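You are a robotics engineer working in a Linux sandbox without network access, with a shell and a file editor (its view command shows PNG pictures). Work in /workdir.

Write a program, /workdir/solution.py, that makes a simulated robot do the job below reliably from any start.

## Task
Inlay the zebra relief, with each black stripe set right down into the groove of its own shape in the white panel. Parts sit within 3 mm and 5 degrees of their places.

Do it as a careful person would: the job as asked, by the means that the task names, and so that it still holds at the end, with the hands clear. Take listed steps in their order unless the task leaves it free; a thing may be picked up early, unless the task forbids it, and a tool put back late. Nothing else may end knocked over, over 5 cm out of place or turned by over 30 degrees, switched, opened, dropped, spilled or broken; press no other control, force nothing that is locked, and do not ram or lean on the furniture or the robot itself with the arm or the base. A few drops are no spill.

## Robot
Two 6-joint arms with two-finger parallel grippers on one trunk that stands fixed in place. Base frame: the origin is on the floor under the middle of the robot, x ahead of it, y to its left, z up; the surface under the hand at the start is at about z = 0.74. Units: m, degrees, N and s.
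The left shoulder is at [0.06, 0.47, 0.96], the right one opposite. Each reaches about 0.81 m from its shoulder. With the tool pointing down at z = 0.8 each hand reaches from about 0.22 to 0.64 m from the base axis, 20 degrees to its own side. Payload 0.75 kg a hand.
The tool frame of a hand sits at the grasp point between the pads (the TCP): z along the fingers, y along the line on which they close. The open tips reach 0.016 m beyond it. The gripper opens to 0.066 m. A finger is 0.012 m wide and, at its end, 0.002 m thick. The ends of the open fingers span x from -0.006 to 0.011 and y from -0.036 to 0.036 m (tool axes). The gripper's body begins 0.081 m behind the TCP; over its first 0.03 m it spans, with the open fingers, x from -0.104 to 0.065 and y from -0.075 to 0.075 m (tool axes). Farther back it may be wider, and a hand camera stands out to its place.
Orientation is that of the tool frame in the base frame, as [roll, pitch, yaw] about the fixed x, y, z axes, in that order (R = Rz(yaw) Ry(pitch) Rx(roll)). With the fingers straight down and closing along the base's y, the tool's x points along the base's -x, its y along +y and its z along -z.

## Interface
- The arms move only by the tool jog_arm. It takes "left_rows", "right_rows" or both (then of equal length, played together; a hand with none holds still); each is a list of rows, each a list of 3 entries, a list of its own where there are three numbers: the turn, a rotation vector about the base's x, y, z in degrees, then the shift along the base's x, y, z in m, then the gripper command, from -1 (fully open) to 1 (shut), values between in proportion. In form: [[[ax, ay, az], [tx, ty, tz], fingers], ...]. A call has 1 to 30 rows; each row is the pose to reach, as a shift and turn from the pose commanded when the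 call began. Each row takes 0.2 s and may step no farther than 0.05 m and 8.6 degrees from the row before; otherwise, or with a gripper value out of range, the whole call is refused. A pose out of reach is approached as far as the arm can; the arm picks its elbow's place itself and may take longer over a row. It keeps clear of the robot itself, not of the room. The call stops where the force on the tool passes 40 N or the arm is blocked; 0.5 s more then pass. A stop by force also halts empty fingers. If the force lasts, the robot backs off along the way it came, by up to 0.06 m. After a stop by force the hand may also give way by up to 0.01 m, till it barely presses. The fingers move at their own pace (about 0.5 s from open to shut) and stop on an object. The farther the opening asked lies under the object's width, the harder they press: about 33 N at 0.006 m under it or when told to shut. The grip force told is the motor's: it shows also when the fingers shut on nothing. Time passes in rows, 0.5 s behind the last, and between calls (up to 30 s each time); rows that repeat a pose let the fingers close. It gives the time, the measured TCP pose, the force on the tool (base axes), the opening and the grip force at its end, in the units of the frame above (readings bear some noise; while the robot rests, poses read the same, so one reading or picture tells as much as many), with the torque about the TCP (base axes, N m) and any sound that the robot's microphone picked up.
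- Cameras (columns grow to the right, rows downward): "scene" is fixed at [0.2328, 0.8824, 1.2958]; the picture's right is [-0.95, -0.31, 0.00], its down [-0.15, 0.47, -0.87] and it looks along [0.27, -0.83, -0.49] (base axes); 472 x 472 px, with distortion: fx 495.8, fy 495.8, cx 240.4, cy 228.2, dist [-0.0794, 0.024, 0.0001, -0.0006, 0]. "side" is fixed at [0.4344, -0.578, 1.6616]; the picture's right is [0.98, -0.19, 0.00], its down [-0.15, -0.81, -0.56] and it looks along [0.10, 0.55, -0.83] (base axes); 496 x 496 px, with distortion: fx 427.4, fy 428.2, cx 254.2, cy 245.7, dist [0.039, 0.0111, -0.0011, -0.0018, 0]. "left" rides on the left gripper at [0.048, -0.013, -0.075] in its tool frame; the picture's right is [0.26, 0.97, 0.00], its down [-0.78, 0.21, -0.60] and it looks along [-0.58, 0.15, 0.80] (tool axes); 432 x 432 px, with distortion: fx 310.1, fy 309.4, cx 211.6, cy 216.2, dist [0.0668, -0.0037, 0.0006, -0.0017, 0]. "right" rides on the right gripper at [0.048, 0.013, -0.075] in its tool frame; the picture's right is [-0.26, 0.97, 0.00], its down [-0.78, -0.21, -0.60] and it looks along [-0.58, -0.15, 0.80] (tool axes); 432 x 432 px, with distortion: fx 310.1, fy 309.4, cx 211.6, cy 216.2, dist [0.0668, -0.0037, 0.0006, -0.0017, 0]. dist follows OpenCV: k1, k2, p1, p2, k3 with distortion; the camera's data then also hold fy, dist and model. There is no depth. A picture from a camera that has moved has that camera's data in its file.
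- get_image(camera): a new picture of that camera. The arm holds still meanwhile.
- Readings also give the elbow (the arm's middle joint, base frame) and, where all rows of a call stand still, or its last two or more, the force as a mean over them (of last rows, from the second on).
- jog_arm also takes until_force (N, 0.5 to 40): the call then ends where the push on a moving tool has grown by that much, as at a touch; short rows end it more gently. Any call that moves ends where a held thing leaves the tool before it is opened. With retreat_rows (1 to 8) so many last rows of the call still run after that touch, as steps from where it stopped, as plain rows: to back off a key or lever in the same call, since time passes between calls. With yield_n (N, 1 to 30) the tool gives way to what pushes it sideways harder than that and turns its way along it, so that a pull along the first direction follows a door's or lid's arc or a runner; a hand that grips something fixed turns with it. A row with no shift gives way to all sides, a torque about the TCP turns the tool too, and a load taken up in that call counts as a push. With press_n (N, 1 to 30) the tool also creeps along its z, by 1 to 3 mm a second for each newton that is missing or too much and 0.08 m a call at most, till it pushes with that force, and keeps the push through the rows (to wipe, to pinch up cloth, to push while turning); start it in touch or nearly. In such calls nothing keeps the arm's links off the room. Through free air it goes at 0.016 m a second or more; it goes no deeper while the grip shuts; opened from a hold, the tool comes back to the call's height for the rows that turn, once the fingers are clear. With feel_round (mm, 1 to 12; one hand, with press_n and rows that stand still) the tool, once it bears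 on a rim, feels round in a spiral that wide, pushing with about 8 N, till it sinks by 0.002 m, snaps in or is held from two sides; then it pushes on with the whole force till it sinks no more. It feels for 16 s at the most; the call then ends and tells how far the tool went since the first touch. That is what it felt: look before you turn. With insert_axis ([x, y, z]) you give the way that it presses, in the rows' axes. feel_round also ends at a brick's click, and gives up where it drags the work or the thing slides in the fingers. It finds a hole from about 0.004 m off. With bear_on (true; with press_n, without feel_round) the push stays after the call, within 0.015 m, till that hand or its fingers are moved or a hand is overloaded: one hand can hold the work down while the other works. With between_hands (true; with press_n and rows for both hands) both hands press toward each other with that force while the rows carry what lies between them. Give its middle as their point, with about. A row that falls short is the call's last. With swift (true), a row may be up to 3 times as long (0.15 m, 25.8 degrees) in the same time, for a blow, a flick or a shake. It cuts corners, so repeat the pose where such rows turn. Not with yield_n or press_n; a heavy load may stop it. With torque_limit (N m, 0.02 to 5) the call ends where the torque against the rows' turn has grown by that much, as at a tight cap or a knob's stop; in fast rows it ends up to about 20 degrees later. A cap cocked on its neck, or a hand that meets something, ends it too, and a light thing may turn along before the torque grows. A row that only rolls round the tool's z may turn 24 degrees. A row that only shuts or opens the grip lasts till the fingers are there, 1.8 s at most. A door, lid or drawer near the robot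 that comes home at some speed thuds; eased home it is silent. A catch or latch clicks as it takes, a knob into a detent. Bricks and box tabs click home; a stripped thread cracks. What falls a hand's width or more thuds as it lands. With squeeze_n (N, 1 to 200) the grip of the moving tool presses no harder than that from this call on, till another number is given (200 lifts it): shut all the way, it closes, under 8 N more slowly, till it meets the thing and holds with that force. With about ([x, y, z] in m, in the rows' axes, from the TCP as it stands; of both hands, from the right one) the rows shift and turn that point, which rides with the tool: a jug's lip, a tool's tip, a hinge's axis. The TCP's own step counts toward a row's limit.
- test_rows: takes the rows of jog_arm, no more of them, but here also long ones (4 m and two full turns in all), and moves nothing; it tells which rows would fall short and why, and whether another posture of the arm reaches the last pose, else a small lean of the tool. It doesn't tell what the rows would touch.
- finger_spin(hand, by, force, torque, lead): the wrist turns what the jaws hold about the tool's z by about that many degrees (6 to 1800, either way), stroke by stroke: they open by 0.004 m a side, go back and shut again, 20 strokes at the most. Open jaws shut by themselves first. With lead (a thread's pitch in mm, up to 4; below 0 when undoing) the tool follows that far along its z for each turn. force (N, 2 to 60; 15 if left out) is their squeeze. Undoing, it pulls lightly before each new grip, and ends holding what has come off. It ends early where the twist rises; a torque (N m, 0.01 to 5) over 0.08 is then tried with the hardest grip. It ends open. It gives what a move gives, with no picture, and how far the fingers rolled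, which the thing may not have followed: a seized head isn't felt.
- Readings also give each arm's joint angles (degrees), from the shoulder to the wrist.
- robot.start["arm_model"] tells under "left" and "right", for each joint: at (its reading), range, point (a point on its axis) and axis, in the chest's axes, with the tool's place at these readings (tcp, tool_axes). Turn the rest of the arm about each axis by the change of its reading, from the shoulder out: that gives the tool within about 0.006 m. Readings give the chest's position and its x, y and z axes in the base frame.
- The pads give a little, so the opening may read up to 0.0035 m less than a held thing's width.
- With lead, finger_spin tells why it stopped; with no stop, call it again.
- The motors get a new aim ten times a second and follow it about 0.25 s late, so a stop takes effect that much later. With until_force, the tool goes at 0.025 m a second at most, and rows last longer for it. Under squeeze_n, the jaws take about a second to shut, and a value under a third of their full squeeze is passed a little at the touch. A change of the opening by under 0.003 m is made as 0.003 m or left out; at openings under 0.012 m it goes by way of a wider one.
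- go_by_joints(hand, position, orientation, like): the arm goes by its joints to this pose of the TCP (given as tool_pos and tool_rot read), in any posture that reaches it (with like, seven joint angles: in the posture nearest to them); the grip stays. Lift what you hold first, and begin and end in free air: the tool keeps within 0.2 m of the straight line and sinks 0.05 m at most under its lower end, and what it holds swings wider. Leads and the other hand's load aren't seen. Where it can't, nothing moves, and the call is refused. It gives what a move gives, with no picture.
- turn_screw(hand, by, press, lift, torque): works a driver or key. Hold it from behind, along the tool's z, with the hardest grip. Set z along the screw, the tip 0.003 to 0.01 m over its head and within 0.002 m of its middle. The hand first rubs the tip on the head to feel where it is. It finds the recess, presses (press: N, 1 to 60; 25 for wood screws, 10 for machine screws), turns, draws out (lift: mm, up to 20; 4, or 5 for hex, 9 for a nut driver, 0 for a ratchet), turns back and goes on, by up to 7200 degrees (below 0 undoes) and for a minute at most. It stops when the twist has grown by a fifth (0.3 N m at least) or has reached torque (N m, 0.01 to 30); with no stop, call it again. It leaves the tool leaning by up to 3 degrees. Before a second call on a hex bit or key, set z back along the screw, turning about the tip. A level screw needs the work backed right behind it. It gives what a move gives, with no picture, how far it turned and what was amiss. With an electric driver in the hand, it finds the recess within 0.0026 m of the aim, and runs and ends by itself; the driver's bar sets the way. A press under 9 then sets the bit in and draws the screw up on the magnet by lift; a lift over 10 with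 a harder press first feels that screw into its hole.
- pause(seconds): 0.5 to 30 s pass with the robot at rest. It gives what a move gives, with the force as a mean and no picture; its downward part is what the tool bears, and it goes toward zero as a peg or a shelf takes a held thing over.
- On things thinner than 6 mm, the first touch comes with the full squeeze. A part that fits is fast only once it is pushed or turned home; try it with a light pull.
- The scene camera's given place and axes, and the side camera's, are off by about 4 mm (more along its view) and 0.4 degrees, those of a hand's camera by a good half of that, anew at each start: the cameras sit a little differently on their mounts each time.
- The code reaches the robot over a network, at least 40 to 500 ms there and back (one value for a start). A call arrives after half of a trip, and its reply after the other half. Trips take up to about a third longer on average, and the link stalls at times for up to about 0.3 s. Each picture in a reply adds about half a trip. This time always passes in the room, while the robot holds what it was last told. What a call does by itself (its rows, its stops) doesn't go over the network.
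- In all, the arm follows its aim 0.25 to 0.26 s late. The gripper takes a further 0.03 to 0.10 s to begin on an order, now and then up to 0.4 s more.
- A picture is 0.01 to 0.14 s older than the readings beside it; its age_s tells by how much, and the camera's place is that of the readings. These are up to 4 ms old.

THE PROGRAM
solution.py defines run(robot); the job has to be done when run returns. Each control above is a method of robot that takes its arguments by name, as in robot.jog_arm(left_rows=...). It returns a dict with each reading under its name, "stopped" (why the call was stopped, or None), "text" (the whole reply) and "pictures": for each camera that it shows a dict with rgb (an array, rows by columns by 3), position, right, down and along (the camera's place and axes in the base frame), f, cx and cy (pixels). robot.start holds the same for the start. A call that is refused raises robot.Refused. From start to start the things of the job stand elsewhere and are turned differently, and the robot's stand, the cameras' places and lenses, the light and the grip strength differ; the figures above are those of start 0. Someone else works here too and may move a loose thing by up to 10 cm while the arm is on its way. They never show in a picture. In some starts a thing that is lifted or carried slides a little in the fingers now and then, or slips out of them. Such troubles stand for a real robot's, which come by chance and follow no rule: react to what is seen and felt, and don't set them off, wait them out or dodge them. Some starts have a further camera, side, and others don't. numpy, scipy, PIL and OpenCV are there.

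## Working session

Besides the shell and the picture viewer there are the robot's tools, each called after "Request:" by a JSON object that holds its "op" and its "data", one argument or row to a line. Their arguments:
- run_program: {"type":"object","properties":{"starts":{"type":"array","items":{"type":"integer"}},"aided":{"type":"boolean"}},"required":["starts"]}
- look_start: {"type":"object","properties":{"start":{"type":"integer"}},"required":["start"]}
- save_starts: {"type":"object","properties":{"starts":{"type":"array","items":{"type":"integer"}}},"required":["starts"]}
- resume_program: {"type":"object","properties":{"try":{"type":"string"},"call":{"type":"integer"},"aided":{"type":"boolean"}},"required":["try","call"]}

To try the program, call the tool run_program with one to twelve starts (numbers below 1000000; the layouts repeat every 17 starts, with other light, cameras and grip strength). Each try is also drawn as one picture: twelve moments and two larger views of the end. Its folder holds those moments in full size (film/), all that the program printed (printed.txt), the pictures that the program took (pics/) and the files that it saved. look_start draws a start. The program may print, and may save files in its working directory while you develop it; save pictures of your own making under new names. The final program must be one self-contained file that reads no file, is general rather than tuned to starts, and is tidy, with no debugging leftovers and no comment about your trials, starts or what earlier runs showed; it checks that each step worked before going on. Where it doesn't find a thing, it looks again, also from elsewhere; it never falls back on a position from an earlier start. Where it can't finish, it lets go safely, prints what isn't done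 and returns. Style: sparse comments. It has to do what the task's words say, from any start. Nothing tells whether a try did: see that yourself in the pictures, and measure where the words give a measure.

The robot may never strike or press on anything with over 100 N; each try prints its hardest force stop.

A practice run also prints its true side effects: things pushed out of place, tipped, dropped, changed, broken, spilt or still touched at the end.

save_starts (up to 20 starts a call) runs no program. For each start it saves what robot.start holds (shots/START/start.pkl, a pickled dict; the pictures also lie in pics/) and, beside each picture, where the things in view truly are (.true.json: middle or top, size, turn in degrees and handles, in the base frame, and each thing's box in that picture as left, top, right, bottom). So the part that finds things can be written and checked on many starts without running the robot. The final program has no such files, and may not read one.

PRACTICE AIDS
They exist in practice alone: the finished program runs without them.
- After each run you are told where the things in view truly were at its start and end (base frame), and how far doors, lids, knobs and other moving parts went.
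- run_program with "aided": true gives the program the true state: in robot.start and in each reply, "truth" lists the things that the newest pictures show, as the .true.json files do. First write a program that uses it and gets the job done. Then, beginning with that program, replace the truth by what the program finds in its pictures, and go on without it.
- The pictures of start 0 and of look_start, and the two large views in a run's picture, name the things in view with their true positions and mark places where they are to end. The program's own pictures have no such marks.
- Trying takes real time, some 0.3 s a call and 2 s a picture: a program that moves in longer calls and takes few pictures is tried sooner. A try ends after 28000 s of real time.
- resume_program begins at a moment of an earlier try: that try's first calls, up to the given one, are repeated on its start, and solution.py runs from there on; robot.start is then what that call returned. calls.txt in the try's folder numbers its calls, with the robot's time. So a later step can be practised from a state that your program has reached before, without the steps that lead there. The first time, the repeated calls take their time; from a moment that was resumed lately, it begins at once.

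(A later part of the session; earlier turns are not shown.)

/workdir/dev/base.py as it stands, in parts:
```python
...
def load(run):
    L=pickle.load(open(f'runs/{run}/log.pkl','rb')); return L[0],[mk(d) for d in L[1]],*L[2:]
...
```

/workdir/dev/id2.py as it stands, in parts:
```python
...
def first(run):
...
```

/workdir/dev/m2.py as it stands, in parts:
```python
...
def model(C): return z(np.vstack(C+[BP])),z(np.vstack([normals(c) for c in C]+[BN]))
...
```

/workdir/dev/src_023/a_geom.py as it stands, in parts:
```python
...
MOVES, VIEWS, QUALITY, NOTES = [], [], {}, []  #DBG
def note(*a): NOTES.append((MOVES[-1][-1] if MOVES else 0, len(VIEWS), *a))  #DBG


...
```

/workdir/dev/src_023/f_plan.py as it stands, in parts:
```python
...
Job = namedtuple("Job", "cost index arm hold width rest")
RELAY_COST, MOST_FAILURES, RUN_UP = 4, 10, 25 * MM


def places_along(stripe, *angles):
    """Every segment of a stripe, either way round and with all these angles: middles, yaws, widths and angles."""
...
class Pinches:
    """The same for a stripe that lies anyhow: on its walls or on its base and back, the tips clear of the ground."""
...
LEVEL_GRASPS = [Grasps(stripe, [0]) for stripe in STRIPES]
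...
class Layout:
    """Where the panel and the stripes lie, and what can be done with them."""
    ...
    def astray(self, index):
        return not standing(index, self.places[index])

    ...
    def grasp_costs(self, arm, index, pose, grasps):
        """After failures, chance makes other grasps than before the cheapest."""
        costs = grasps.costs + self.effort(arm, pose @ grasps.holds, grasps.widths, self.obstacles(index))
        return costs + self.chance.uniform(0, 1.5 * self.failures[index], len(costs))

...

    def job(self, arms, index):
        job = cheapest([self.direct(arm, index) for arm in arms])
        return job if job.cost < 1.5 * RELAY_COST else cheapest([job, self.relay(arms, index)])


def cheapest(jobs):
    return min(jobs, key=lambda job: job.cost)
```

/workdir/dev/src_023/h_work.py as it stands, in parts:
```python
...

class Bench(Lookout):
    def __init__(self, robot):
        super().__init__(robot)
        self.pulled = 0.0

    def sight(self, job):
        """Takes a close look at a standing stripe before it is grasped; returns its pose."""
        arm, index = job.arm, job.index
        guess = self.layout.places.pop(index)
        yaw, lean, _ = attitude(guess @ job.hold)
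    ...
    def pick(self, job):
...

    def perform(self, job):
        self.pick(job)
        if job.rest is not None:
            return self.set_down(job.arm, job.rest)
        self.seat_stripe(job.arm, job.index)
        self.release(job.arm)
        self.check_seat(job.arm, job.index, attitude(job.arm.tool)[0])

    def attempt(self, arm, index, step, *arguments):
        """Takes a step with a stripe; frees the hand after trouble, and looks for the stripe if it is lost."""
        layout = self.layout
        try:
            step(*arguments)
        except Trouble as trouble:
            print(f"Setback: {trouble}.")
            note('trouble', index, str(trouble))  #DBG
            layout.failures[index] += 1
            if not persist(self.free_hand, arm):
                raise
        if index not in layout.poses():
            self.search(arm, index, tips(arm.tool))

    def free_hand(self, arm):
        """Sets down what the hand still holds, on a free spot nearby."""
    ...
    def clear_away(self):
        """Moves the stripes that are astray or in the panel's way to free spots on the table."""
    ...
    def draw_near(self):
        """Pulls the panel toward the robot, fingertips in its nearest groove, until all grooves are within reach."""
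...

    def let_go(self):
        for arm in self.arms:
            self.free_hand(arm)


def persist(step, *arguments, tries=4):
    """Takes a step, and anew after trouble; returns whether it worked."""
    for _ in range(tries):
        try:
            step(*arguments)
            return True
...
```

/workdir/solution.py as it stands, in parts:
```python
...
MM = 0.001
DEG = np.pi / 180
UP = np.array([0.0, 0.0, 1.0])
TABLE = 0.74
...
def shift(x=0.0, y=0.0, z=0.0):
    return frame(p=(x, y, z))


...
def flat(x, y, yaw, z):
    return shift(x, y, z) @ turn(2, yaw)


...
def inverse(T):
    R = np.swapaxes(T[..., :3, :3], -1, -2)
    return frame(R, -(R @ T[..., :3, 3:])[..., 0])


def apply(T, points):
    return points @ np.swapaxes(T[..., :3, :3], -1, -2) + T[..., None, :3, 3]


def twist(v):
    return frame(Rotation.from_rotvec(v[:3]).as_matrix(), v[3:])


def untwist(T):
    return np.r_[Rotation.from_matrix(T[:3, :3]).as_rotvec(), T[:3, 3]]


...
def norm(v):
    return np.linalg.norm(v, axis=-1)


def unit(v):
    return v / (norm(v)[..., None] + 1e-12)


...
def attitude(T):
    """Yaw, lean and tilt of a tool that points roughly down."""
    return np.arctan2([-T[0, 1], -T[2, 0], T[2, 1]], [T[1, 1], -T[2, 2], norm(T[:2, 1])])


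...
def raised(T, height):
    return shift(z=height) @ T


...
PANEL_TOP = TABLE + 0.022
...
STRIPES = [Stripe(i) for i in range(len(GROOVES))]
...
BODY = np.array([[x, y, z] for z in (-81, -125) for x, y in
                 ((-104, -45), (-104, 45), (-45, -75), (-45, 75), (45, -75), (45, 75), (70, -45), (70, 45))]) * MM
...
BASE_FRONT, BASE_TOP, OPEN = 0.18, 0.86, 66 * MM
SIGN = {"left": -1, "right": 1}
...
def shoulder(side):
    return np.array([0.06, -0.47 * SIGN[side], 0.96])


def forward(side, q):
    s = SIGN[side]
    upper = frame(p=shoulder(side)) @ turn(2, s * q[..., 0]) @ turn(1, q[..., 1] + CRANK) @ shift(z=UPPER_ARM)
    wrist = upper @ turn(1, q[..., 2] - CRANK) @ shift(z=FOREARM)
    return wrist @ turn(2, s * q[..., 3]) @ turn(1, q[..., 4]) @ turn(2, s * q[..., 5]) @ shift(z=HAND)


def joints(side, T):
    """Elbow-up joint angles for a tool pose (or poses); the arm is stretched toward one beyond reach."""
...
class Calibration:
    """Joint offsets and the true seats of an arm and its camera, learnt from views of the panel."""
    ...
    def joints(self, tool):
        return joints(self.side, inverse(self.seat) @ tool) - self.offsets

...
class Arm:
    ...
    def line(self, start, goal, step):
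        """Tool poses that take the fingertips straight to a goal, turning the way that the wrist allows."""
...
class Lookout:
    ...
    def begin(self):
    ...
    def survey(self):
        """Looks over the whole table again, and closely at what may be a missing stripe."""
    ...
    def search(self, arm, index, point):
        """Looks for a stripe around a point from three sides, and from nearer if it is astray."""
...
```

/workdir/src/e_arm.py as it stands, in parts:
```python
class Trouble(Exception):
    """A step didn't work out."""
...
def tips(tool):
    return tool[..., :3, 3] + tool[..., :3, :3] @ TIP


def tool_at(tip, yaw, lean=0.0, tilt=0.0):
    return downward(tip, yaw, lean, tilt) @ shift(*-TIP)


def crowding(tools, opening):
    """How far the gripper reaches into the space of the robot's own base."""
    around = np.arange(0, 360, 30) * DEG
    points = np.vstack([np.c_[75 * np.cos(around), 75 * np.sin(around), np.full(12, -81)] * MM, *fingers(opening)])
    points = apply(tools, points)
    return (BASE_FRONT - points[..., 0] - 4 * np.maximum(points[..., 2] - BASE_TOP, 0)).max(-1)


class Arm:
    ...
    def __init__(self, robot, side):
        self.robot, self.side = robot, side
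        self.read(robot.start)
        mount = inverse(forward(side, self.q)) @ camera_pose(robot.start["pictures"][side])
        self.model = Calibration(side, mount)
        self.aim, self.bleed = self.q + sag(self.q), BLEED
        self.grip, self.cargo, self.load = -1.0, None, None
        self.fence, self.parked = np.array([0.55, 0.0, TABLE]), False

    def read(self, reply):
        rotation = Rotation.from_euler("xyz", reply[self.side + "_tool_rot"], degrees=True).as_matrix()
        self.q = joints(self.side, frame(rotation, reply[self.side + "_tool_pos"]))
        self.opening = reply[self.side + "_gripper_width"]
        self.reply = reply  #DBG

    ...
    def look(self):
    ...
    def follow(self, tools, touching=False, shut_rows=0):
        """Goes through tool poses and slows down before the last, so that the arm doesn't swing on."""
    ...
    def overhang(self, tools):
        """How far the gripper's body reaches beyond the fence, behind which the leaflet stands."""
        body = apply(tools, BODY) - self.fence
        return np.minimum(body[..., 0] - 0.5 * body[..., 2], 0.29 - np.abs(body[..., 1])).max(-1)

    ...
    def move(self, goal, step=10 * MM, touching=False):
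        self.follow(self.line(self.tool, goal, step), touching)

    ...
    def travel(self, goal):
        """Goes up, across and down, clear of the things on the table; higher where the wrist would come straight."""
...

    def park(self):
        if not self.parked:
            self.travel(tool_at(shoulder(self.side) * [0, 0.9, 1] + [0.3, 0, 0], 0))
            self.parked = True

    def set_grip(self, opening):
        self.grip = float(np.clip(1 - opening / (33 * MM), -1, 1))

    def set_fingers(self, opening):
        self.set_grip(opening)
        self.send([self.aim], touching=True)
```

```bash
cd /workdir && python - <<'E'
import glob,pickle,numpy as np,os
for f in sorted(glob.glob('runs/*/log.pkl')):
    if int(f.split('/')[1][:3])<14: continue
    try: N=pickle.load(open(f,'rb'))[2]
    except Exception as e: continue
    seq={}
    for n in N:
        try:
            if n[2]=='fallen' and n[4]: seq.setdefault(n[3],[]).append((round(n[0]),round(np.degrees(np.arccos(np.clip(n[4][2][2,2],-1,1))))))
        except Exception: pass
    for k,v in seq.items():
        if any(t>60 for _,t in v): print(f.split('/')[1],k,[t for _,t in v])
E
python - <<'E'
import sys; sys.path.insert(0,'/workdir')
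from solution import *
from scipy.spatial import ConvexHull
# stable resting poses per stripe
for i,s in enumerate(STRIPES):
    w=np.gradient(np.r_[0,np.cumsum(norm(np.diff(s.line,axis=0)))])*s.half
    com=np.r_[np.average(s.line[:,:2],0,w),8.0*MM]
    H=ConvexHull(s.corners); out={}
    for simp,eq in zip(H.simplices,H.equations):
        n=eq[:3]; d=-(n@com+eq[3]); p=com+d*n
        on=s.corners[np.abs(s.corners@n+eq[3])<0.05*MM]
        a=unit(np.cross(n,[.3,.5,.8])); b=np.cross(n,a)
        P=np.c_[on@a,on@b]
        try: h=ConvexHull(P)
        except Exception: continue
        m=-(h.equations[:,:2]@[p@a,p@b]+h.equations[:,2]).max()
        if m>0: out[round(np.degrees(np.arccos(np.clip(-n[2],-1,1))))*(1 if np.cross(s.chord,n)[2]>0 else -1)]=(round(d/MM,1),round(np.degrees(np.arctan(m/d))))
    dev=np.cross(unit(s.chord),s.line-s.line[0])[:,2]
    print(i,'chord',round(norm(s.chord)/MM),'bow',round(dev.min()/MM),round(dev.max()/MM),out)
E
```

```text
017_start120 12 [89, 91, 95, 86, 88, 86, 92, 86, 81, 87, 86, 88, 83, 86, 174, 175, 1, 87, 88, 1]
017_start120 10 [94, 85, 77, 89, 84, 85, 76, 85, 80, 85, 77, 89, 1, 90, 92, 88, 87, 89, 86, 86, 81, 91, 97, 80, 88, 91, 87, 86, 83, 83, 82, 78, 79, 82, 76, 81, 89, 88, 86, 84, 82, 89, 80, 91, 88, 90, 92, 84, 88, 1]
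017_start120 11 [84, 90, 2]
017_start122 8 [90, 91, 90, 93, 0]
017_start122 12 [81, 87, 0, 108, 113, 3]
017_start122 7 [86, 90, 91, 97, 89, 93, 91, 89, 90, 92, 91, 91, 79, 82, 93, 92, 90, 90, 80, 82, 85, 89, 1]
018_start122 12 [1, 82, 81, 94, 78, 80, 79, 79, 85, 91, 86]
018_start122 7 [85, 90, 88, 89, 91, 89, 88, 87, 89, 90]
018_start122 10 [1, 0, 81, 80, 96, 87, 87, 88, 85, 89, 86, 92]
018_start122 0 [88, 89, 1, 88, 88, 1]
019_start122 7 [86, 95, 90, 86, 88, 86, 77, 84, 79, 90]
019_start122 12 [80, 77, 89, 87, 92, 86, 82, 87, 82, 87]
019_start122 10 [83, 93, 0, 88, 89, 0, 171, 161, 82, 80, 83, 85, 85, 88, 0, 77, 82, 85, 85, 83, 86, 83, 89, 1, 85, 91, 0, 1, 83, 85, 46, 49, 0, 83, 83, 90, 85, 3]
020_start122 7 [89, 82, 86, 90, 1, 84, 94, 1, 80, 85, 1]
020_start122 12 [90, 91, 1, 86, 87, 0]
020_start122 10 [80, 80, 1, 85, 83, 0]
020_start122 6 [83, 88, 1, 77, 90, 2]
021_start202 8 [89, 90, 22]
023_start214 10 [115, 117, 92, 89, 2]
028_start5109 7 [76, 86, 0]
0 chord 48 bow 0 8 {179: (np.float64(9.8), 17), -179: (np.float64(9.8), 17), -93: (np.float64(22.8), 0), -100: (np.float64(22.8), 2), 143: (np.float64(11.2), 2), -135: (np.float64(11.2), 2), -142: (np.float64(11.1), 4), -90: (np.float64(22.7), 3), 0: (np.float64(8.0), 48), 90: (np.float64(9.2), 24)}
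1 chord 94 bow 0 25 {-180: (np.float64(9.8), 41), 180: (np.float64(9.8), 19), -93: (np.float64(46.9), 0), -90: (np.float64(18.8), 11), 90: (np.float64(14.6), 20), 0: (np.float64(8.0), 61)}
2 chord 92 bow -6 2 {-144: (np.float64(11.1), 2), 180: (np.float64(9.8), 15), -180: (np.float64(9.8), 15), 136: (np.float64(11.1), 0), 143: (np.float64(11.0), 4), -90: (np.float64(9.0), 31), 90: (np.float64(8.8), 30), 0: (np.float64(8.0), 48)}
3 chord 110 bow -28 0 {109: (np.float64(20.4), 1), 180: (np.float64(9.8), 41), -180: (np.float64(9.8), 41), 90: (np.float64(19.8), 13), -90: (np.float64(14.9), 14), 0: (np.float64(8.0), 62)}
4 chord 121 bow 0 38 {-180: (np.float64(9.8), 51), 180: (np.float64(9.8), 41), -97: (np.float64(26.1), 0), 109: (np.float64(19.0), 3), -90: (np.float64(26.0), 5), 90: (np.float64(18.2), 15), 0: (np.float64(8.0), 66)}
5 chord 60 bow -15 0 {-179: (np.float64(9.8), 27), 133: (np.float64(13.0), 2), 179: (np.float64(9.8), 27), 90: (np.float64(12.3), 16), -90: (np.float64(11.1), 26), 0: (np.float64(8.0), 54)}
6 chord 52 bow 0 3 {-171: (np.float64(9.8), 3), -144: (np.float64(10.1), 0), 171: (np.float64(9.8), 3), -179: (np.float64(9.8), 6), 179: (np.float64(9.8), 5), 142: (np.float64(10.0), 2), 90: (np.float64(7.3), 21), -90: (np.float64(23.5), 3), 0: (np.float64(8.0), 42)}
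7 chord 49 bow 0 5 {-179: (np.float64(9.8), 10), 179: (np.float64(9.8), 3), 142: (np.float64(10.4), 5), -144: (np.float64(10.5), 3), -90: (np.float64(22.5), 1), 0: (np.float64(8.0), 45), 90: (np.float64(8.0), 24)}
8 chord 146 bow 0 13 {180: (np.float64(9.8), 19), -180: (np.float64(9.8), 19), 143: (np.float64(11.5), 1), 142: (np.float64(11.5), 1), -90: (np.float64(13.6), 19), 90: (np.float64(9.7), 7), 0: (np.float64(8.0), 51)}
9 chord 87 bow -6 3 {-143: (np.float64(11.4), 1), 143: (np.float64(11.3), 2), -180: (np.float64(9.8), 17), 180: (np.float64(9.8), 17), -90: (np.float64(9.5), 30), 90: (np.float64(9.3), 29), 0: (np.float64(8.0), 49)}
10 chord 90 bow -2 3 {-180: (np.float64(9.8), 10), -143: (np.float64(10.6), 5), -137: (np.float64(10.7), 1), 180: (np.float64(9.8), 10), 140: (np.float64(10.5), 4), 90: (np.float64(8.0), 34), -90: (np.float64(8.2), 33), 0: (np.float64(8.0), 45)}
11 chord 71 bow -2 7 {-135: (np.float64(11.3), 0), -143: (np.float64(11.2), 2), 143: (np.float64(11.4), 1), 180: (np.float64(9.8), 17), -180: (np.float64(9.8), 17), 0: (np.float64(8.0), 49), -90: (np.float64(9.3), 28), 90: (np.float64(9.5), 30)}
12 chord 108 bow 0 4 {138: (np.float64(10.3), 1), 143: (np.float64(10.3), 3), 171: (np.float64(9.9), 0), -180: (np.float64(9.8), 7), -171: (np.float64(9.9), 2), -179: (np.float64(9.8), 7), -140: (np.float64(10.2), 2), 180: (np.float64(9.8), 8), 90: (np.float64(58.8), 0), -90: (np.float64(7.5), 36), 0: (np.float64(8.0), 43)}
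```

```bash
cd /workdir && rm -rf dev/src_029 && cp -r src dev/src_029 && python - <<'E'
import re
p='src/f_plan.py'; s=open(p).read()
s=s.replace('''RELAY_COST, MOST_FAILURES, RUN_UP = 4, 10, 25 * MM
''','''RELAY_COST, MOST_FAILURES, RUN_UP = 4, 10, 25 * MM
MEETING = np.array([0.36, 0.0, TABLE + 0.16])
''')
s=s.replace('''    def job(self, arms, index):
''','''    def handover(self, giver, taker):
        """How the giver offers the stripe that it holds from below, and the taker's hold and its width; or None."""
        grasps, given = LEVEL_GRASPS[giver.cargo], inverse(giver.load)
        apart = norm((tips(grasps.holds) - tips(given))[:, :2])
        usable = np.flatnonzero((apart > 18 * MM) & (grasps.holds[:, :3, 2] @ given[:3, 2] < -0.6))
        angles = np.meshgrid(range(0, 360, 15), range(-84, 85, 12), range(-40, 41, 20))
        offers = tool_at(MEETING, *(angle.ravel() * DEG for angle in angles))

        def effort(arm, tools):
            costs = self.effort(arm, tools) + self.effort(arm, tools @ shift(z=-50 * MM))
            return np.where(tools[..., 1, 2] * SIGN[arm.side] > 0.6, costs + 8 * (1 + tools[..., 2, 2]) ** 2, np.inf)

        offers = offers[np.isfinite(effort(giver, offers))]
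        costs = effort(taker, (offers @ giver.load)[:, None] @ grasps.holds[usable]) + effort(giver, offers)[:, None]
        costs += grasps.costs[usable] + (45 * MM / apart[usable]) ** 2
        if not np.isfinite(costs).any():
            return None
        offer, grasp = np.unravel_index(costs.argmin(), costs.shape)
        note('handover', costs.min(), apart[usable[grasp]] / MM, attitude(offers[offer]) / DEG, attitude(offers[offer] @ giver.load @ grasps.holds[usable[grasp]]) / DEG)  #DBG
        return offers[offer], grasps.holds[usable[grasp]], grasps.widths[usable[grasp]]

    def job(self, arms, index):
''')
open(p,'w').write(s)
p='src/e_arm.py'; s=open(p).read()
s=s.replace('''    def park(self):
        if not self.parked:
            self.travel(tool_at(shoulder(self.side) * [0, 0.9, 1] + [0.3, 0, 0], 0))
            self.parked = True
''','''    def park(self):
        if not self.parked:
            goal = tool_at(shoulder(self.side) * [0, 0.9, 1] + [0.3, 0, 0], 0)
            if self.aloft:
                self.follow([goal])
            else:
                self.travel(goal)
            self.parked, self.aloft = True, False

    def reach_across(self, tool):
        """Goes by its joints from its parking place to a pose high over the table; it will return the same way."""
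        self.park()
        self.aloft = True
        self.follow([tool])
''')
s=s.replace("self.fence, self.parked = np.array([0.55, 0.0, TABLE]), False","self.fence, self.parked, self.aloft = np.array([0.55, 0.0, TABLE]), False, False")
open(p,'w').write(s)
p='src/h_work.py'; s=open(p).read()
s=s.replace('''    def perform(self, job):
        self.pick(job)
''','''    def turn_over(self, giver):
        """Passes a stripe that is held from below to the other hand, which sets it down upright."""
        taker, index = next(arm for arm in self.arms if arm is not giver), giver.cargo
        plan = self.layout.handover(giver, taker)
        if plan is None:
            raise Trouble(f"stripe {index} can't be passed to the other hand")
        offer, hold, width = plan
        giver.reach_across(offer)
        tool = giver.tool @ giver.load @ hold
        taker.set_grip(width + 30 * MM)
        taker.reach_across(tool @ shift(z=-50 * MM))
        VIEWS_AT_HANDOVER(self, giver, taker)  #DBG
        taker.move(tool @ shift(z=-20 * MM), 8 * MM)
        taker.move(tool, 5 * MM)
        note('take', untwist(inverse(tool) @ taker.tool)[3:] / MM)  #DBG
        taker.set_fingers(0)
        note('took', taker.opening / MM, width / MM, untwist(inverse(tool) @ taker.tool)[3:] / MM, taker.reply[taker.side + '_wrist_force'])  #DBG
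        if abs(taker.opening - width) > 3 * MM:
            raise Trouble(f"the other hand didn't get hold of stripe {index}")
        giver.cargo, taker.cargo, taker.load = None, index, inverse(hold)
        self.let_go()

    def perform(self, job):
        self.pick(job)
        if job.hold[2, 2] > 0.5:
            return self.turn_over(job.arm)
''')
s=s.replace('''            if not persist(self.free_hand, arm):
''','''            if not persist(self.let_go):
''')
s=s.replace('''    def let_go(self):
        for arm in self.arms:
            self.free_hand(arm)
''','''    def let_go(self):
        """Frees both hands; where they have met, the empty one draws back first."""
        for arm in sorted(self.arms, key=lambda arm: arm.cargo is not None):
            if arm.aloft and arm.cargo is None:
                arm.set_fingers(40 * MM)
                arm.move(arm.tool @ shift(z=-50 * MM), 8 * MM)
            if arm.aloft:
                arm.park()
            self.free_hand(arm)
''')
s=s.replace('''class Bench(Lookout):
''','''def VIEWS_AT_HANDOVER(bench, giver, taker): taker.look(); giver.look(); bench.robot.get_image(camera='scene')  #DBG
class Bench(Lookout):
''')
open(p,'w').write(s)
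E
cat > dev/x9.py <<'E'

def experiment(robot):
    import copy
    b = Bench(robot); b.begin(); L = b.layout
    b.draw_near()
    seed = int(abs(robot.start['left_tool_pos'][0]) * 1e4); rng = np.random.default_rng(seed)
    order = [3, 4, 1, 5, 0, 11, 8, 2, 9]
    order = order[seed % 3::3] + list(rng.permutation(order)[:2])
    for index in order:
        index = int(index); L.failures.clear()
        if index not in L.places or L.astray(index): continue
        plain = LEVEL_GRASPS[index]
        jobs = []
        for arm in b.arms:
            c = L.grasp_costs(arm, index, L.places[index], plain); k = c.argmin()
            jobs.append(Job(c[k], index, arm, plain.holds[k], plain.widths[k], None))
        job = cheapest(jobs)
        if job.cost > 15: continue
        under = copy.copy(plain)
        middle, yaw, widths, lean, side = places_along(STRIPES[index], range(-30, 43, 6), [180])
        under.holds = tool_at(middle + 8.8 * MM * UP, yaw, lean, side) @ shift(z=2.5 * MM)
        under.costs = plain.costs + (lean / (10 * DEG)) ** 2
        real = lettings_go
        def upside_down(index, hold):
            pose = twist(np.r_[unit(STRIPES[index].chord) * np.pi, 0, 0, 0])
            return [raised(pose, -apply(pose, STRIPES[index].corners)[:, 2].min())]
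        note('job', index, 'SPOIL', 0, np.zeros(3), None, None)
        try:
            b.pick(job)
            LEVEL_GRASPS[index] = under; globals()['lettings_go'] = upside_down
            b.turn_over(job.arm)
        except Trouble as t:
            note('trouble', index, str(t)); LEVEL_GRASPS[index] = plain; globals()['lettings_go'] = real; b.let_go()
        LEVEL_GRASPS[index] = plain; globals()['lettings_go'] = real
        arm = next(a for a in b.arms if not a.parked) if not all(a.parked for a in b.arms) else job.arm
        b.search(arm, index, tips(arm.tool))
        if index not in L.places: b.survey()
        b.clear_away()
        if index in L.places:
            arm = min(b.arms, key=lambda a: norm(shoulder(a.side) - L.places[index][:3, 3])); before = L.places.pop(index)
            b.search(arm, index, before[:3, 3])
            note('result', index, untwist(inverse(before) @ L.places[index]) / np.r_[[DEG] * 3, [MM] * 3] if index in L.places else 'lost')
E
python build.py debug dev/x9.py && python - <<'E'
import sys,time,pickle; sys.path.insert(0,'/workdir')
from solution import *
class A(Arm):
    def __init__(s,side): s.side=side; s.model=Calibration(side,np.eye(4)); s.fence=np.array([.57,.1,TABLE])
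L=Layout(flat(.41,.1,0,PANEL_TOP)); arms=[A('left'),A('right')]
for index in range(13):
  for g,t in (arms,arms[::-1]):
    st=STRIPES[index]; pose=twist(np.r_[unit(st.chord)*np.pi,0,0,0]); pose=raised(pose,-apply(pose,st.corners)[:,2].min())
    place=flat(.45,-.33*SIGN[g.side],index,TABLE)@pose; L.places={index:place}
    P=Pinches(st,place,L.panel); k=L.grasp_costs(g,index,place,P).argmin()
    g.cargo,g.load=index,inverse(P.holds[k]); t0=time.time(); r=L.handover(g,t)
    if r is None: print(index,'none'); continue
    tool=r[0]@g.load@r[1]
    # joint paths from park
    out=[]
    for a,T in ((g,r[0]),(t,tool@shift(z=-.05))):
        q0=a.model.joints(tool_at(shoulder(a.side)*[0,.9,1]+[.3,0,0],0)); q1=a.model.joints(T)
        path=forward(a.side,q0+np.linspace(0,1,30)[:,None]*(q1-q0))
        out.append((round(tips(path)[:,2].min(),3),round(apply(path,BODY)[...,2].min(),3),round(a.overhang(path).max(),3),round(crowding(path,OPEN).max(),3),np.round(q1/DEG)))
    print(index,g.side,round(time.time()-t0,2),NOTES[-1][3:],*out)
E
```

```text
1692 lines
0 left 0.09 (np.float64(14.62406237330045), np.float64(21.16238762521855), array([ 75., -72., -20.]), array([-95.85, -65.11,  -9.18])) (np.float64(0.9), np.float64(0.818), np.float64(-0.168), np.float64(-0.186), array([ 39.,  34., 102., 100.,  57.,  25.])) (np.float64(0.942), np.float64(0.88), np.float64(-0.244), np.float64(-0.373), array([ 38.,  17., 115.,  96.,  45.,  65.]))
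0 right 0.06 (np.float64(14.624062373300458), np.float64(21.16238762521853), array([-105.,  -72.,  -20.]), array([ 84.15, -65.11,  -9.18])) (np.float64(0.9), np.float64(0.818), np.float64(-0.235), np.float64(-0.136), array([ 45.,  28., 114., 127.,  46.,  52.])) (np.float64(0.901), np.float64(0.839), np.float64(-0.201), np.float64(-0.22), array([ 38.,  25., 112.,  98.,  48.,  38.]))
1 left 0.38 (np.float64(12.83154421337798), np.float64(36.121553468808536), array([ 45., -60., -40.]), array([-112.49,  -70.62,   -5.18])) (np.float64(0.9), np.float64(0.838), np.float64(-0.138), np.float64(-0.22), array([37., 39., 86., 78., 68., 16.])) (np.float64(0.886), np.float64(0.814), np.float64(-0.245), np.float64(-0.101), array([ 47.,  24., 124., 147.,  42.,  23.]))
1 right 0.27 (np.float64(12.831544213377978), np.float64(36.12155346880854), array([-120.,  -60.,  -40.]), array([ 82.51, -70.62,  -5.18])) (np.float64(0.9), np.float64(0.838), np.float64(-0.233), np.float64(-0.174), array([ 46.,  25., 113., 121.,  38.,  82.])) (np.float64(0.948), np.float64(0.877), np.float64(-0.197), np.float64(-0.397), array([ 32.,  23., 108.,  91.,  58.,  48.]))
2 left 0.24 (np.float64(12.642850522485539), np.float64(36.55049452469825), array([ 90., -72.,  20.]), array([-97.5 , -64.92,   3.8 ])) (np.float64(0.9), np.float64(0.818), np.float64(-0.205), np.float64(-0.165), array([ 39.,  33., 104., 103.,  55.,  65.])) (np.float64(0.951), np.float64(0.899), np.float64(-0.255), np.float64(-0.423), array([ 40.,  12., 119., 102.,  37.,  50.]))
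2 right 0.22 (np.float64(12.642850522485537), np.float64(36.55049452469826), array([-105.,  -72.,   20.]), array([ 67.5 , -64.92,   3.8 ])) (np.float64(0.9), np.float64(0.818), np.float64(-0.231), np.float64(-0.128), array([ 51.,  25., 119., 153.,  40.,  -5.])) (np.float64(0.957), np.float64(0.899), np.float64(-0.175), np.float64(-0.491), array([31., 30., 88., 70., 73., 70.]))
3 left 0.42 (np.float64(12.85713641212019), np.float64(34.683807821518116), array([ 75., -72.,   0.]), array([-102.51,  -66.17,   -7.63])) (np.float64(0.9), np.float64(0.829), np.float64(-0.174), np.float64(-0.197), array([38., 36., 97., 91., 62., 51.])) (np.float64(0.95), np.float64(0.89), np.float64(-0.261), np.float64(-0.394), array([ 40.,  12., 120., 106.,  39.,  59.]))
3 right 0.36 (np.float64(12.857136412120187), np.float64(34.683807821518144), array([-105.,  -72.,    0.]), array([ 77.49, -66.17,  -7.63])) (np.float64(0.9), np.float64(0.829), np.float64(-0.235), np.float64(-0.139), array([ 48.,  26., 117., 138.,  41.,  25.])) (np.float64(0.95), np.float64(0.89), np.float64(-0.205), np.float64(-0.436), array([ 33.,  21., 106.,  83.,  57.,  52.]))
4 left 0.52 (np.float64(12.703373798422675), np.float64(37.273838345413274), array([ 60., -60., -40.]), array([-100.67,  -70.54,    2.48])) (np.float64(0.9), np.float64(0.838), np.float64(-0.165), np.float64(-0.205), array([ 39.,  32., 100.,  92.,  53.,   9.])) (np.float64(0.886), np.float64(0.817), np.float64(-0.216), np.float64(-0.132), array([ 42.,  26., 119., 127.,  45.,  26.]))
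4 right 0.4 (np.float64(12.703373798422676), np.float64(37.273838345413246), array([-120.,  -60.,  -40.]), array([ 79.33, -70.54,   2.48])) (np.float64(0.9), np.float64(0.838), np.float64(-0.233), np.float64(-0.174), array([ 46.,  25., 113., 121.,  38.,  82.])) (np.float64(0.886), np.float64(0.817), np.float64(-0.19), np.float64(-0.155), array([ 35.,  32., 107.,  95.,  60.,  47.]))
5 left 0.12 (np.float64(14.040053735024296), np.float64(24.10900454187188), array([ 90., -72.,  20.]), array([-96.81, -64.89,   1.55])) (np.float64(0.9), np.float64(0.818), np.float64(-0.205), np.float64(-0.165), array([ 39.,  33., 104., 103.,  55.,  65.])) (np.float64(0.899), np.float64(0.843), np.float64(-0.234), np.float64(-0.195), array([ 42.,  21., 119., 113.,  40.,  39.]))
5 right 0.11 (np.float64(14.040053735024294), np.float64(24.109004541871894), array([-105.,  -72.,   20.]), array([ 68.19, -64.89,   1.55])) (np.float64(0.9), np.float64(0.818), np.float64(-0.231), np.float64(-0.128), array([ 51.,  25., 119., 153.,  40.,  -5.])) (np.float64(0.945), np.float64(0.889), np.float64(-0.173), np.float64(-0.463), array([32., 30., 91., 72., 70., 66.]))
6 left 0.06 (np.float64(14.109945603702775), np.float64(22.71012164212255), array([ 60., -72.,   0.]), array([-116.47,  -66.33,  -10.72])) (np.float64(0.9), np.float64(0.829), np.float64(-0.139), np.float64(-0.228), array([36., 44., 81., 78., 75., 58.])) (np.float64(0.899), np.float64(0.833), np.float64(-0.267), np.float64(-0.138), array([ 50.,  19., 125., 149.,  34.,  31.]))
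6 right 0.06 (np.float64(14.109945603702798), np.float64(22.710121642122488), array([-135.,  -72.,    0.]), array([ 48.53, -66.33, -10.72])) (np.float64(0.9), np.float64(0.829), np.float64(-0.249), np.float64(-0.098), array([  65.,   25.,  119., -149.,   39.,  -18.])) (np.float64(0.899), np.float64(0.833), np.float64(-0.099), np.float64(-0.289), array([33., 47., 71., 67., 83., 51.]))
7 left 0.06 (np.float64(14.513571106176563), np.float64(21.290047557485682), array([ 75., -72., -20.]), array([-97.95, -64.9 ,  -2.35])) (np.float64(0.9), np.float64(0.818), np.float64(-0.168), np.float64(-0.186), array([ 39.,  34., 102., 100.,  57.,  25.])) (np.float64(0.902), np.float64(0.845), np.float64(-0.231), np.float64(-0.213), array([ 41.,  22., 117., 110.,  40.,  46.]))
7 right 0.06 (np.float64(14.513571106176578), np.float64(21.29004755748565), array([-105.,  -72.,  -20.]), array([ 82.05, -64.9 ,  -2.35])) (np.float64(0.9), np.float64(0.818), np.float64(-0.235), np.float64(-0.136), array([ 45.,  28., 114., 127.,  46.,  52.])) (np.float64(0.902), np.float64(0.845), np.float64(-0.198), np.float64(-0.243), array([ 36.,  27., 108.,  91.,  52.,  50.]))
8 left 0.47 (np.float64(12.570811426232838), np.float64(36.86175796133442), array([ 75., -72.,   0.]), array([-103.99,  -66.03,   -3.12])) (np.float64(0.9), np.float64(0.829), np.float64(-0.174), np.float64(-0.197), array([38., 36., 97., 91., 62., 51.])) (np.float64(0.886), np.float64(0.826), np.float64(-0.239), np.float64(-0.132), array([ 45.,  23., 121., 127.,  38.,  35.]))
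8 right 0.39 (np.float64(12.570811426232837), np.float64(36.86175796133443), array([-105.,  -72.,    0.]), array([ 76.01, -66.03,  -3.12])) (np.float64(0.9), np.float64(0.829), np.float64(-0.235), np.float64(-0.139), array([ 48.,  26., 117., 138.,  41.,  25.])) (np.float64(0.952), np.float64(0.896), np.float64(-0.201), np.float64(-0.45), array([ 32.,  23., 102.,  80.,  61.,  59.]))
9 left 0.15 (np.float64(12.976825270462765), np.float64(38.574147106579055), array([ 90., -60.,  40.]), array([-108.24,  -70.62,   -5.09])) (np.float64(0.9), np.float64(0.838), np.float64(-0.181), np.float64(-0.236), array([ 37.,  37.,  91.,  81.,  63., 102.])) (np.float64(0.886), np.float64(0.814), np.float64(-0.26), np.float64(-0.082), array([ 49.,  24., 125., 145.,  43.,  24.]))
9 right 0.19 (np.float64(12.976825270462763), np.float64(38.5741471065791), array([-90., -60.,  40.]), array([ 71.76, -70.62,  -5.09])) (np.float64(0.9), np.float64(0.838), np.float64(-0.225), np.float64(-0.157), array([ 51.,  23., 117., 145.,  32., -21.])) (np.float64(0.886), np.float64(0.814), np.float64(-0.134), np.float64(-0.207), array([33., 39., 93., 86., 65., 46.]))
10 left 0.21 (np.float64(12.64641841692844), np.float64(34.973315899411084), array([ 75., -72., -20.]), array([-98.75, -64.88,   0.3 ])) (np.float64(0.9), np.float64(0.818), np.float64(-0.168), np.float64(-0.186), array([ 39.,  34., 102., 100.,  57.,  25.])) (np.float64(0.951), np.float64(0.9), np.float64(-0.263), np.float64(-0.411), array([ 41.,  11., 121., 104.,  37.,  53.]))
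10 right 0.22 (np.float64(12.646418416928437), np.float64(34.97331589941111), array([-105.,  -72.,  -20.]), array([ 81.25, -64.88,   0.3 ])) (np.float64(0.9), np.float64(0.818), np.float64(-0.235), np.float64(-0.136), array([ 45.,  28., 114., 127.,  46.,  52.])) (np.float64(0.952), np.float64(0.9), np.float64(-0.209), np.float64(-0.45), array([ 33.,  22., 103.,  81.,  57.,  64.]))
11 left 0.11 (np.float64(13.392525923154096), np.float64(25.43556810845789), array([ 60., -60., -40.]), array([-103.61,  -70.85,    9.49])) (np.float64(0.9), np.float64(0.838), np.float64(-0.165), np.float64(-0.205), array([ 39.,  32., 100.,  92.,  53.,   9.])) (np.float64(0.938), np.float64(0.863), np.float64(-0.274), np.float64(-0.256), array([ 46.,  12., 129., 137.,  39.,  17.]))
11 right 0.11 (np.float64(13.392525923154075), np.float64(25.43556810845797), array([-120.,  -60.,  -40.]), array([ 76.39, -70.85,   9.49])) (np.float64(0.9), np.float64(0.838), np.float64(-0.233), np.float64(-0.174), array([ 46.,  25., 113., 121.,  38.,  82.])) (np.float64(0.938), np.float64(0.863), np.float64(-0.169), np.float64(-0.376), array([30., 31., 96., 82., 68., 67.]))
12 left 0.26 (np.float64(13.087600671535082), np.float64(36.61479755508683), array([ 75., -72.,   0.]), array([-107.59,  -66.18,    7.92])) (np.float64(0.9), np.float64(0.829), np.float64(-0.174), np.float64(-0.197), array([38., 36., 97., 91., 62., 51.])) (np.float64(0.886), np.float64(0.823), np.float64(-0.247), np.float64(-0.103), array([ 49.,  21., 124., 147.,  35.,  11.]))
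12 right 0.24 (np.float64(13.087600671535077), np.float64(36.614797555086895), array([-105.,  -72.,    0.]), array([ 72.41, -66.18,   7.92])) (np.float64(0.9), np.float64(0.829), np.float64(-0.235), np.float64(-0.139), array([ 48.,  26., 117., 138.,  41.,  25.])) (np.float64(0.886), np.float64(0.823), np.float64(-0.158), np.float64(-0.222), array([34., 37., 93., 79., 66., 64.]))
```

Request:
{"op": "run_program", "data": {
  "starts": [120,122,124]
}}

```text
start 120: the program ran to its end; ended at 916 s after 420 calls; force stops 0; side effects: none; picture: runs/031_start120/film.png
truly, at the start (base frame, m): zebra stripe middle [0.487, 0.313, 0.749], turned 107.0 degrees; zebra stripe middle [0.386, 0.347, 0.749], turned 17.0 degrees; zebra stripe middle [0.468, -0.214, 0.749], turned -3.0 degrees; zebra stripe middle [0.465, 0.438, 0.749], turned -37.0 degrees; zebra stripe middle [0.272, -0.106, 0.749], turned 99.0 degrees; zebra stripe middle [0.423, -0.284, 0.749], turned 89.0 degrees; zebra stripe middle [0.559, -0.36, 0.749], turned 160.0 degrees; zebra stripe middle [0.259, 0.305, 0.749], turned 97.0 degrees; zebra stripe middle [0.281, 0.45, 0.749], turned 99.0 degrees; zebra stripe middle [0.347, 0.466, 0.749], turned 84.0 degrees; zebra stripe middle [0.385, -0.114, 0.749], turned -79.0 degrees; zebra stripe middle [0.521, -0.103, 0.749], turned -51.0 degrees; zebra stripe middle [0.34, -0.247, 0.749], turned 63.0 degrees; grooved panel middle [0.442, 0.105, 0.751], turned -90.0 degrees; zebra leaflet middle [0.689, 0.151, 0.873], turned -87.0 degrees
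truly, at the end (base frame, m): zebra stripe middle [0.487, 0.313, 0.749], turned 107.0 degrees; zebra stripe middle [0.386, 0.347, 0.749], turned 17.0 degrees; zebra stripe middle [0.468, -0.214, 0.749], turned -3.0 degrees; zebra stripe middle [0.468, 0.421, 0.749], turned -149.0 degrees; zebra stripe middle [0.272, -0.106, 0.749], turned 99.0 degrees; zebra stripe middle [0.349, 0.358, 0.749], turned 90.0 degrees; zebra stripe middle [0.559, -0.36, 0.749], turned 160.0 degrees; zebra stripe middle [0.259, 0.305, 0.749], turned 97.0 degrees; zebra stripe middle [0.293, 0.425, 0.749], turned -90.0 degrees; zebra stripe middle [0.347, 0.466, 0.749], turned 84.0 degrees; zebra stripe middle [0.385, -0.114, 0.749], turned -79.0 degrees; zebra stripe middle [0.521, -0.103, 0.749], turned -51.0 degrees; zebra stripe middle [0.34, -0.247, 0.749], turned 63.0 degrees; flower heart middle [0.262, -0.455, 0.747], turned -90.0 degrees; small petal ring middle [0.332, -0.45, 0.744], turned -90.0 degrees; flower heart middle [0.262, -0.535, 0.747], turned -90.0 degrees
Setback: the other hand didn't get hold of stripe 5.

start 122: the program ran to its end; ended at 894 s after 407 calls; force stops 0; side effects: none; picture: runs/031_start122/film.png
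truly, at the start (base frame, m): zebra stripe middle [0.533, 0.255, 0.749], turned -103.0 degrees; zebra stripe middle [0.436, 0.297, 0.749], turned 17.0 degrees; zebra stripe middle [0.523, -0.242, 0.749], turned -8.0 degrees; zebra stripe middle [0.536, 0.354, 0.749], turned -42.0 degrees; zebra stripe middle [0.313, -0.197, 0.749], turned 92.0 degrees; zebra stripe middle [0.426, -0.344, 0.749], turned 86.0 degrees; zebra stripe middle [0.595, -0.197, 0.749], turned -68.0 degrees; zebra stripe middle [0.379, 0.322, 0.749], turned 74.0 degrees; zebra stripe middle [0.29, 0.286, 0.749], turned 77.0 degrees; zebra stripe middle [0.394, 0.441, 0.749], turned 86.0 degrees; zebra stripe middle [0.436, -0.191, 0.749], turned -82.0 degrees; zebra stripe middle [0.685, -0.163, 0.749], turned 24.0 degrees; zebra stripe middle [0.377, -0.196, 0.749], turned 85.0 degrees; grooved panel middle [0.492, 0.055, 0.751], turned -90.0 degrees; zebra leaflet middle [0.727, 0.117, 0.873], turned -90.0 degrees
truly, at the end (base frame, m): zebra stripe middle [0.427, 0.267, 0.749], turned -149.0 degrees; zebra stripe middle [0.455, 0.348, 0.749], turned -148.0 degrees; zebra stripe middle [0.523, -0.242, 0.749], turned -8.0 degrees; zebra stripe middle [0.536, 0.354, 0.749], turned -42.0 degrees; zebra stripe middle [0.564, -0.308, 0.749], turned 61.0 degrees; zebra stripe middle [0.426, -0.344, 0.749], turned 86.0 degrees; zebra stripe middle [0.595, -0.197, 0.749], turned -68.0 degrees; zebra stripe middle [0.379, 0.322, 0.749], turned 74.0 degrees; zebra stripe middle [0.29, 0.286, 0.749], turned 77.0 degrees; zebra stripe middle [0.372, 0.427, 0.749], turned 29.0 degrees; zebra stripe middle [0.436, -0.191, 0.749], turned -82.0 degrees; zebra stripe middle [0.329, -0.32, 0.749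], turned 113.0 degrees; zebra stripe middle [0.377, -0.196, 0.749], turned 85.0 degrees; grooved panel middle [0.417, 0.057, 0.751], turned -89.0 degrees; flower heart middle [0.312, -0.505, 0.747], turned -90.0 degrees; small petal ring middle [0.382, -0.5, 0.744], turned -90.0 degrees

start 124: the program ran to its end; ended at 968 s after 433 calls; force stops 0; side effects: none; picture: runs/031_start124/film.png
truly, at the start (base frame, m): zebra stripe middle [0.613, 0.261, 0.749], turned 9.0 degrees; zebra stripe middle [0.486, 0.297, 0.749], turned 17.0 degrees; zebra stripe middle [0.548, -0.221, 0.749], turned -10.0 degrees; zebra stripe middle [0.542, 0.425, 0.749], turned -133.0 degrees; zebra stripe middle [0.361, -0.24, 0.749], turned -125.0 degrees; zebra stripe middle [0.445, -0.387, 0.749], turned -134.0 degrees; zebra stripe middle [0.629, -0.318, 0.749], turned 72.0 degrees; zebra stripe middle [0.442, 0.299, 0.749], turned 77.0 degrees; zebra stripe middle [0.347, 0.33, 0.749], turned -50.0 degrees; zebra stripe middle [0.445, 0.401, 0.749], turned 85.0 degrees; zebra stripe middle [0.366, -0.09, 0.749], turned -96.0 degrees; zebra stripe middle [0.644, -0.199, 0.749], turned -132.0 degrees; zebra stripe middle [0.462, -0.244, 0.749], turned 92.0 degrees; grooved panel middle [0.542, 0.055, 0.751], turned -90.0 degrees
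truly, at the end (base frame, m): zebra stripe middle [0.615, 0.261, 0.749], turned 5.0 degrees; zebra stripe middle [0.528, 0.345, 0.749], turned -178.0 degrees; zebra stripe middle [0.548, -0.221, 0.749], turned -10.0 degrees; zebra stripe middle [0.542, 0.425, 0.749], turned -133.0 degrees; zebra stripe middle [0.369, -0.203, 0.749], turned 124.0 degrees; zebra stripe middle [0.499, -0.355, 0.749], turned 65.0 degrees; zebra stripe middle [0.629, -0.318, 0.749], turned 72.0 degrees; zebra stripe middle [0.442, 0.299, 0.749], turned 77.0 degrees; zebra stripe middle [0.347, 0.33, 0.749], turned -50.0 degrees; zebra stripe middle [0.441, 0.404, 0.749], turned 119.0 degrees; zebra stripe middle [0.378, 0.386, 0.749], turned 121.0 degrees; zebra stripe middle [0.383, -0.34, 0.749], turned 51.0 degrees; zebra stripe middle [0.462, -0.244, 0.749], turned 92.0 degrees; small petal ring middle [0.432, -0.5, 0.744], turned -90.0 degrees; wide petal ring middle [0.517, -0.495, 0.744], turned -90.0 degrees; flower heart middle [0.362, -0.505, 0.747], turned -90.0 degrees
Setback: stripe 10 isn't where it was.
```

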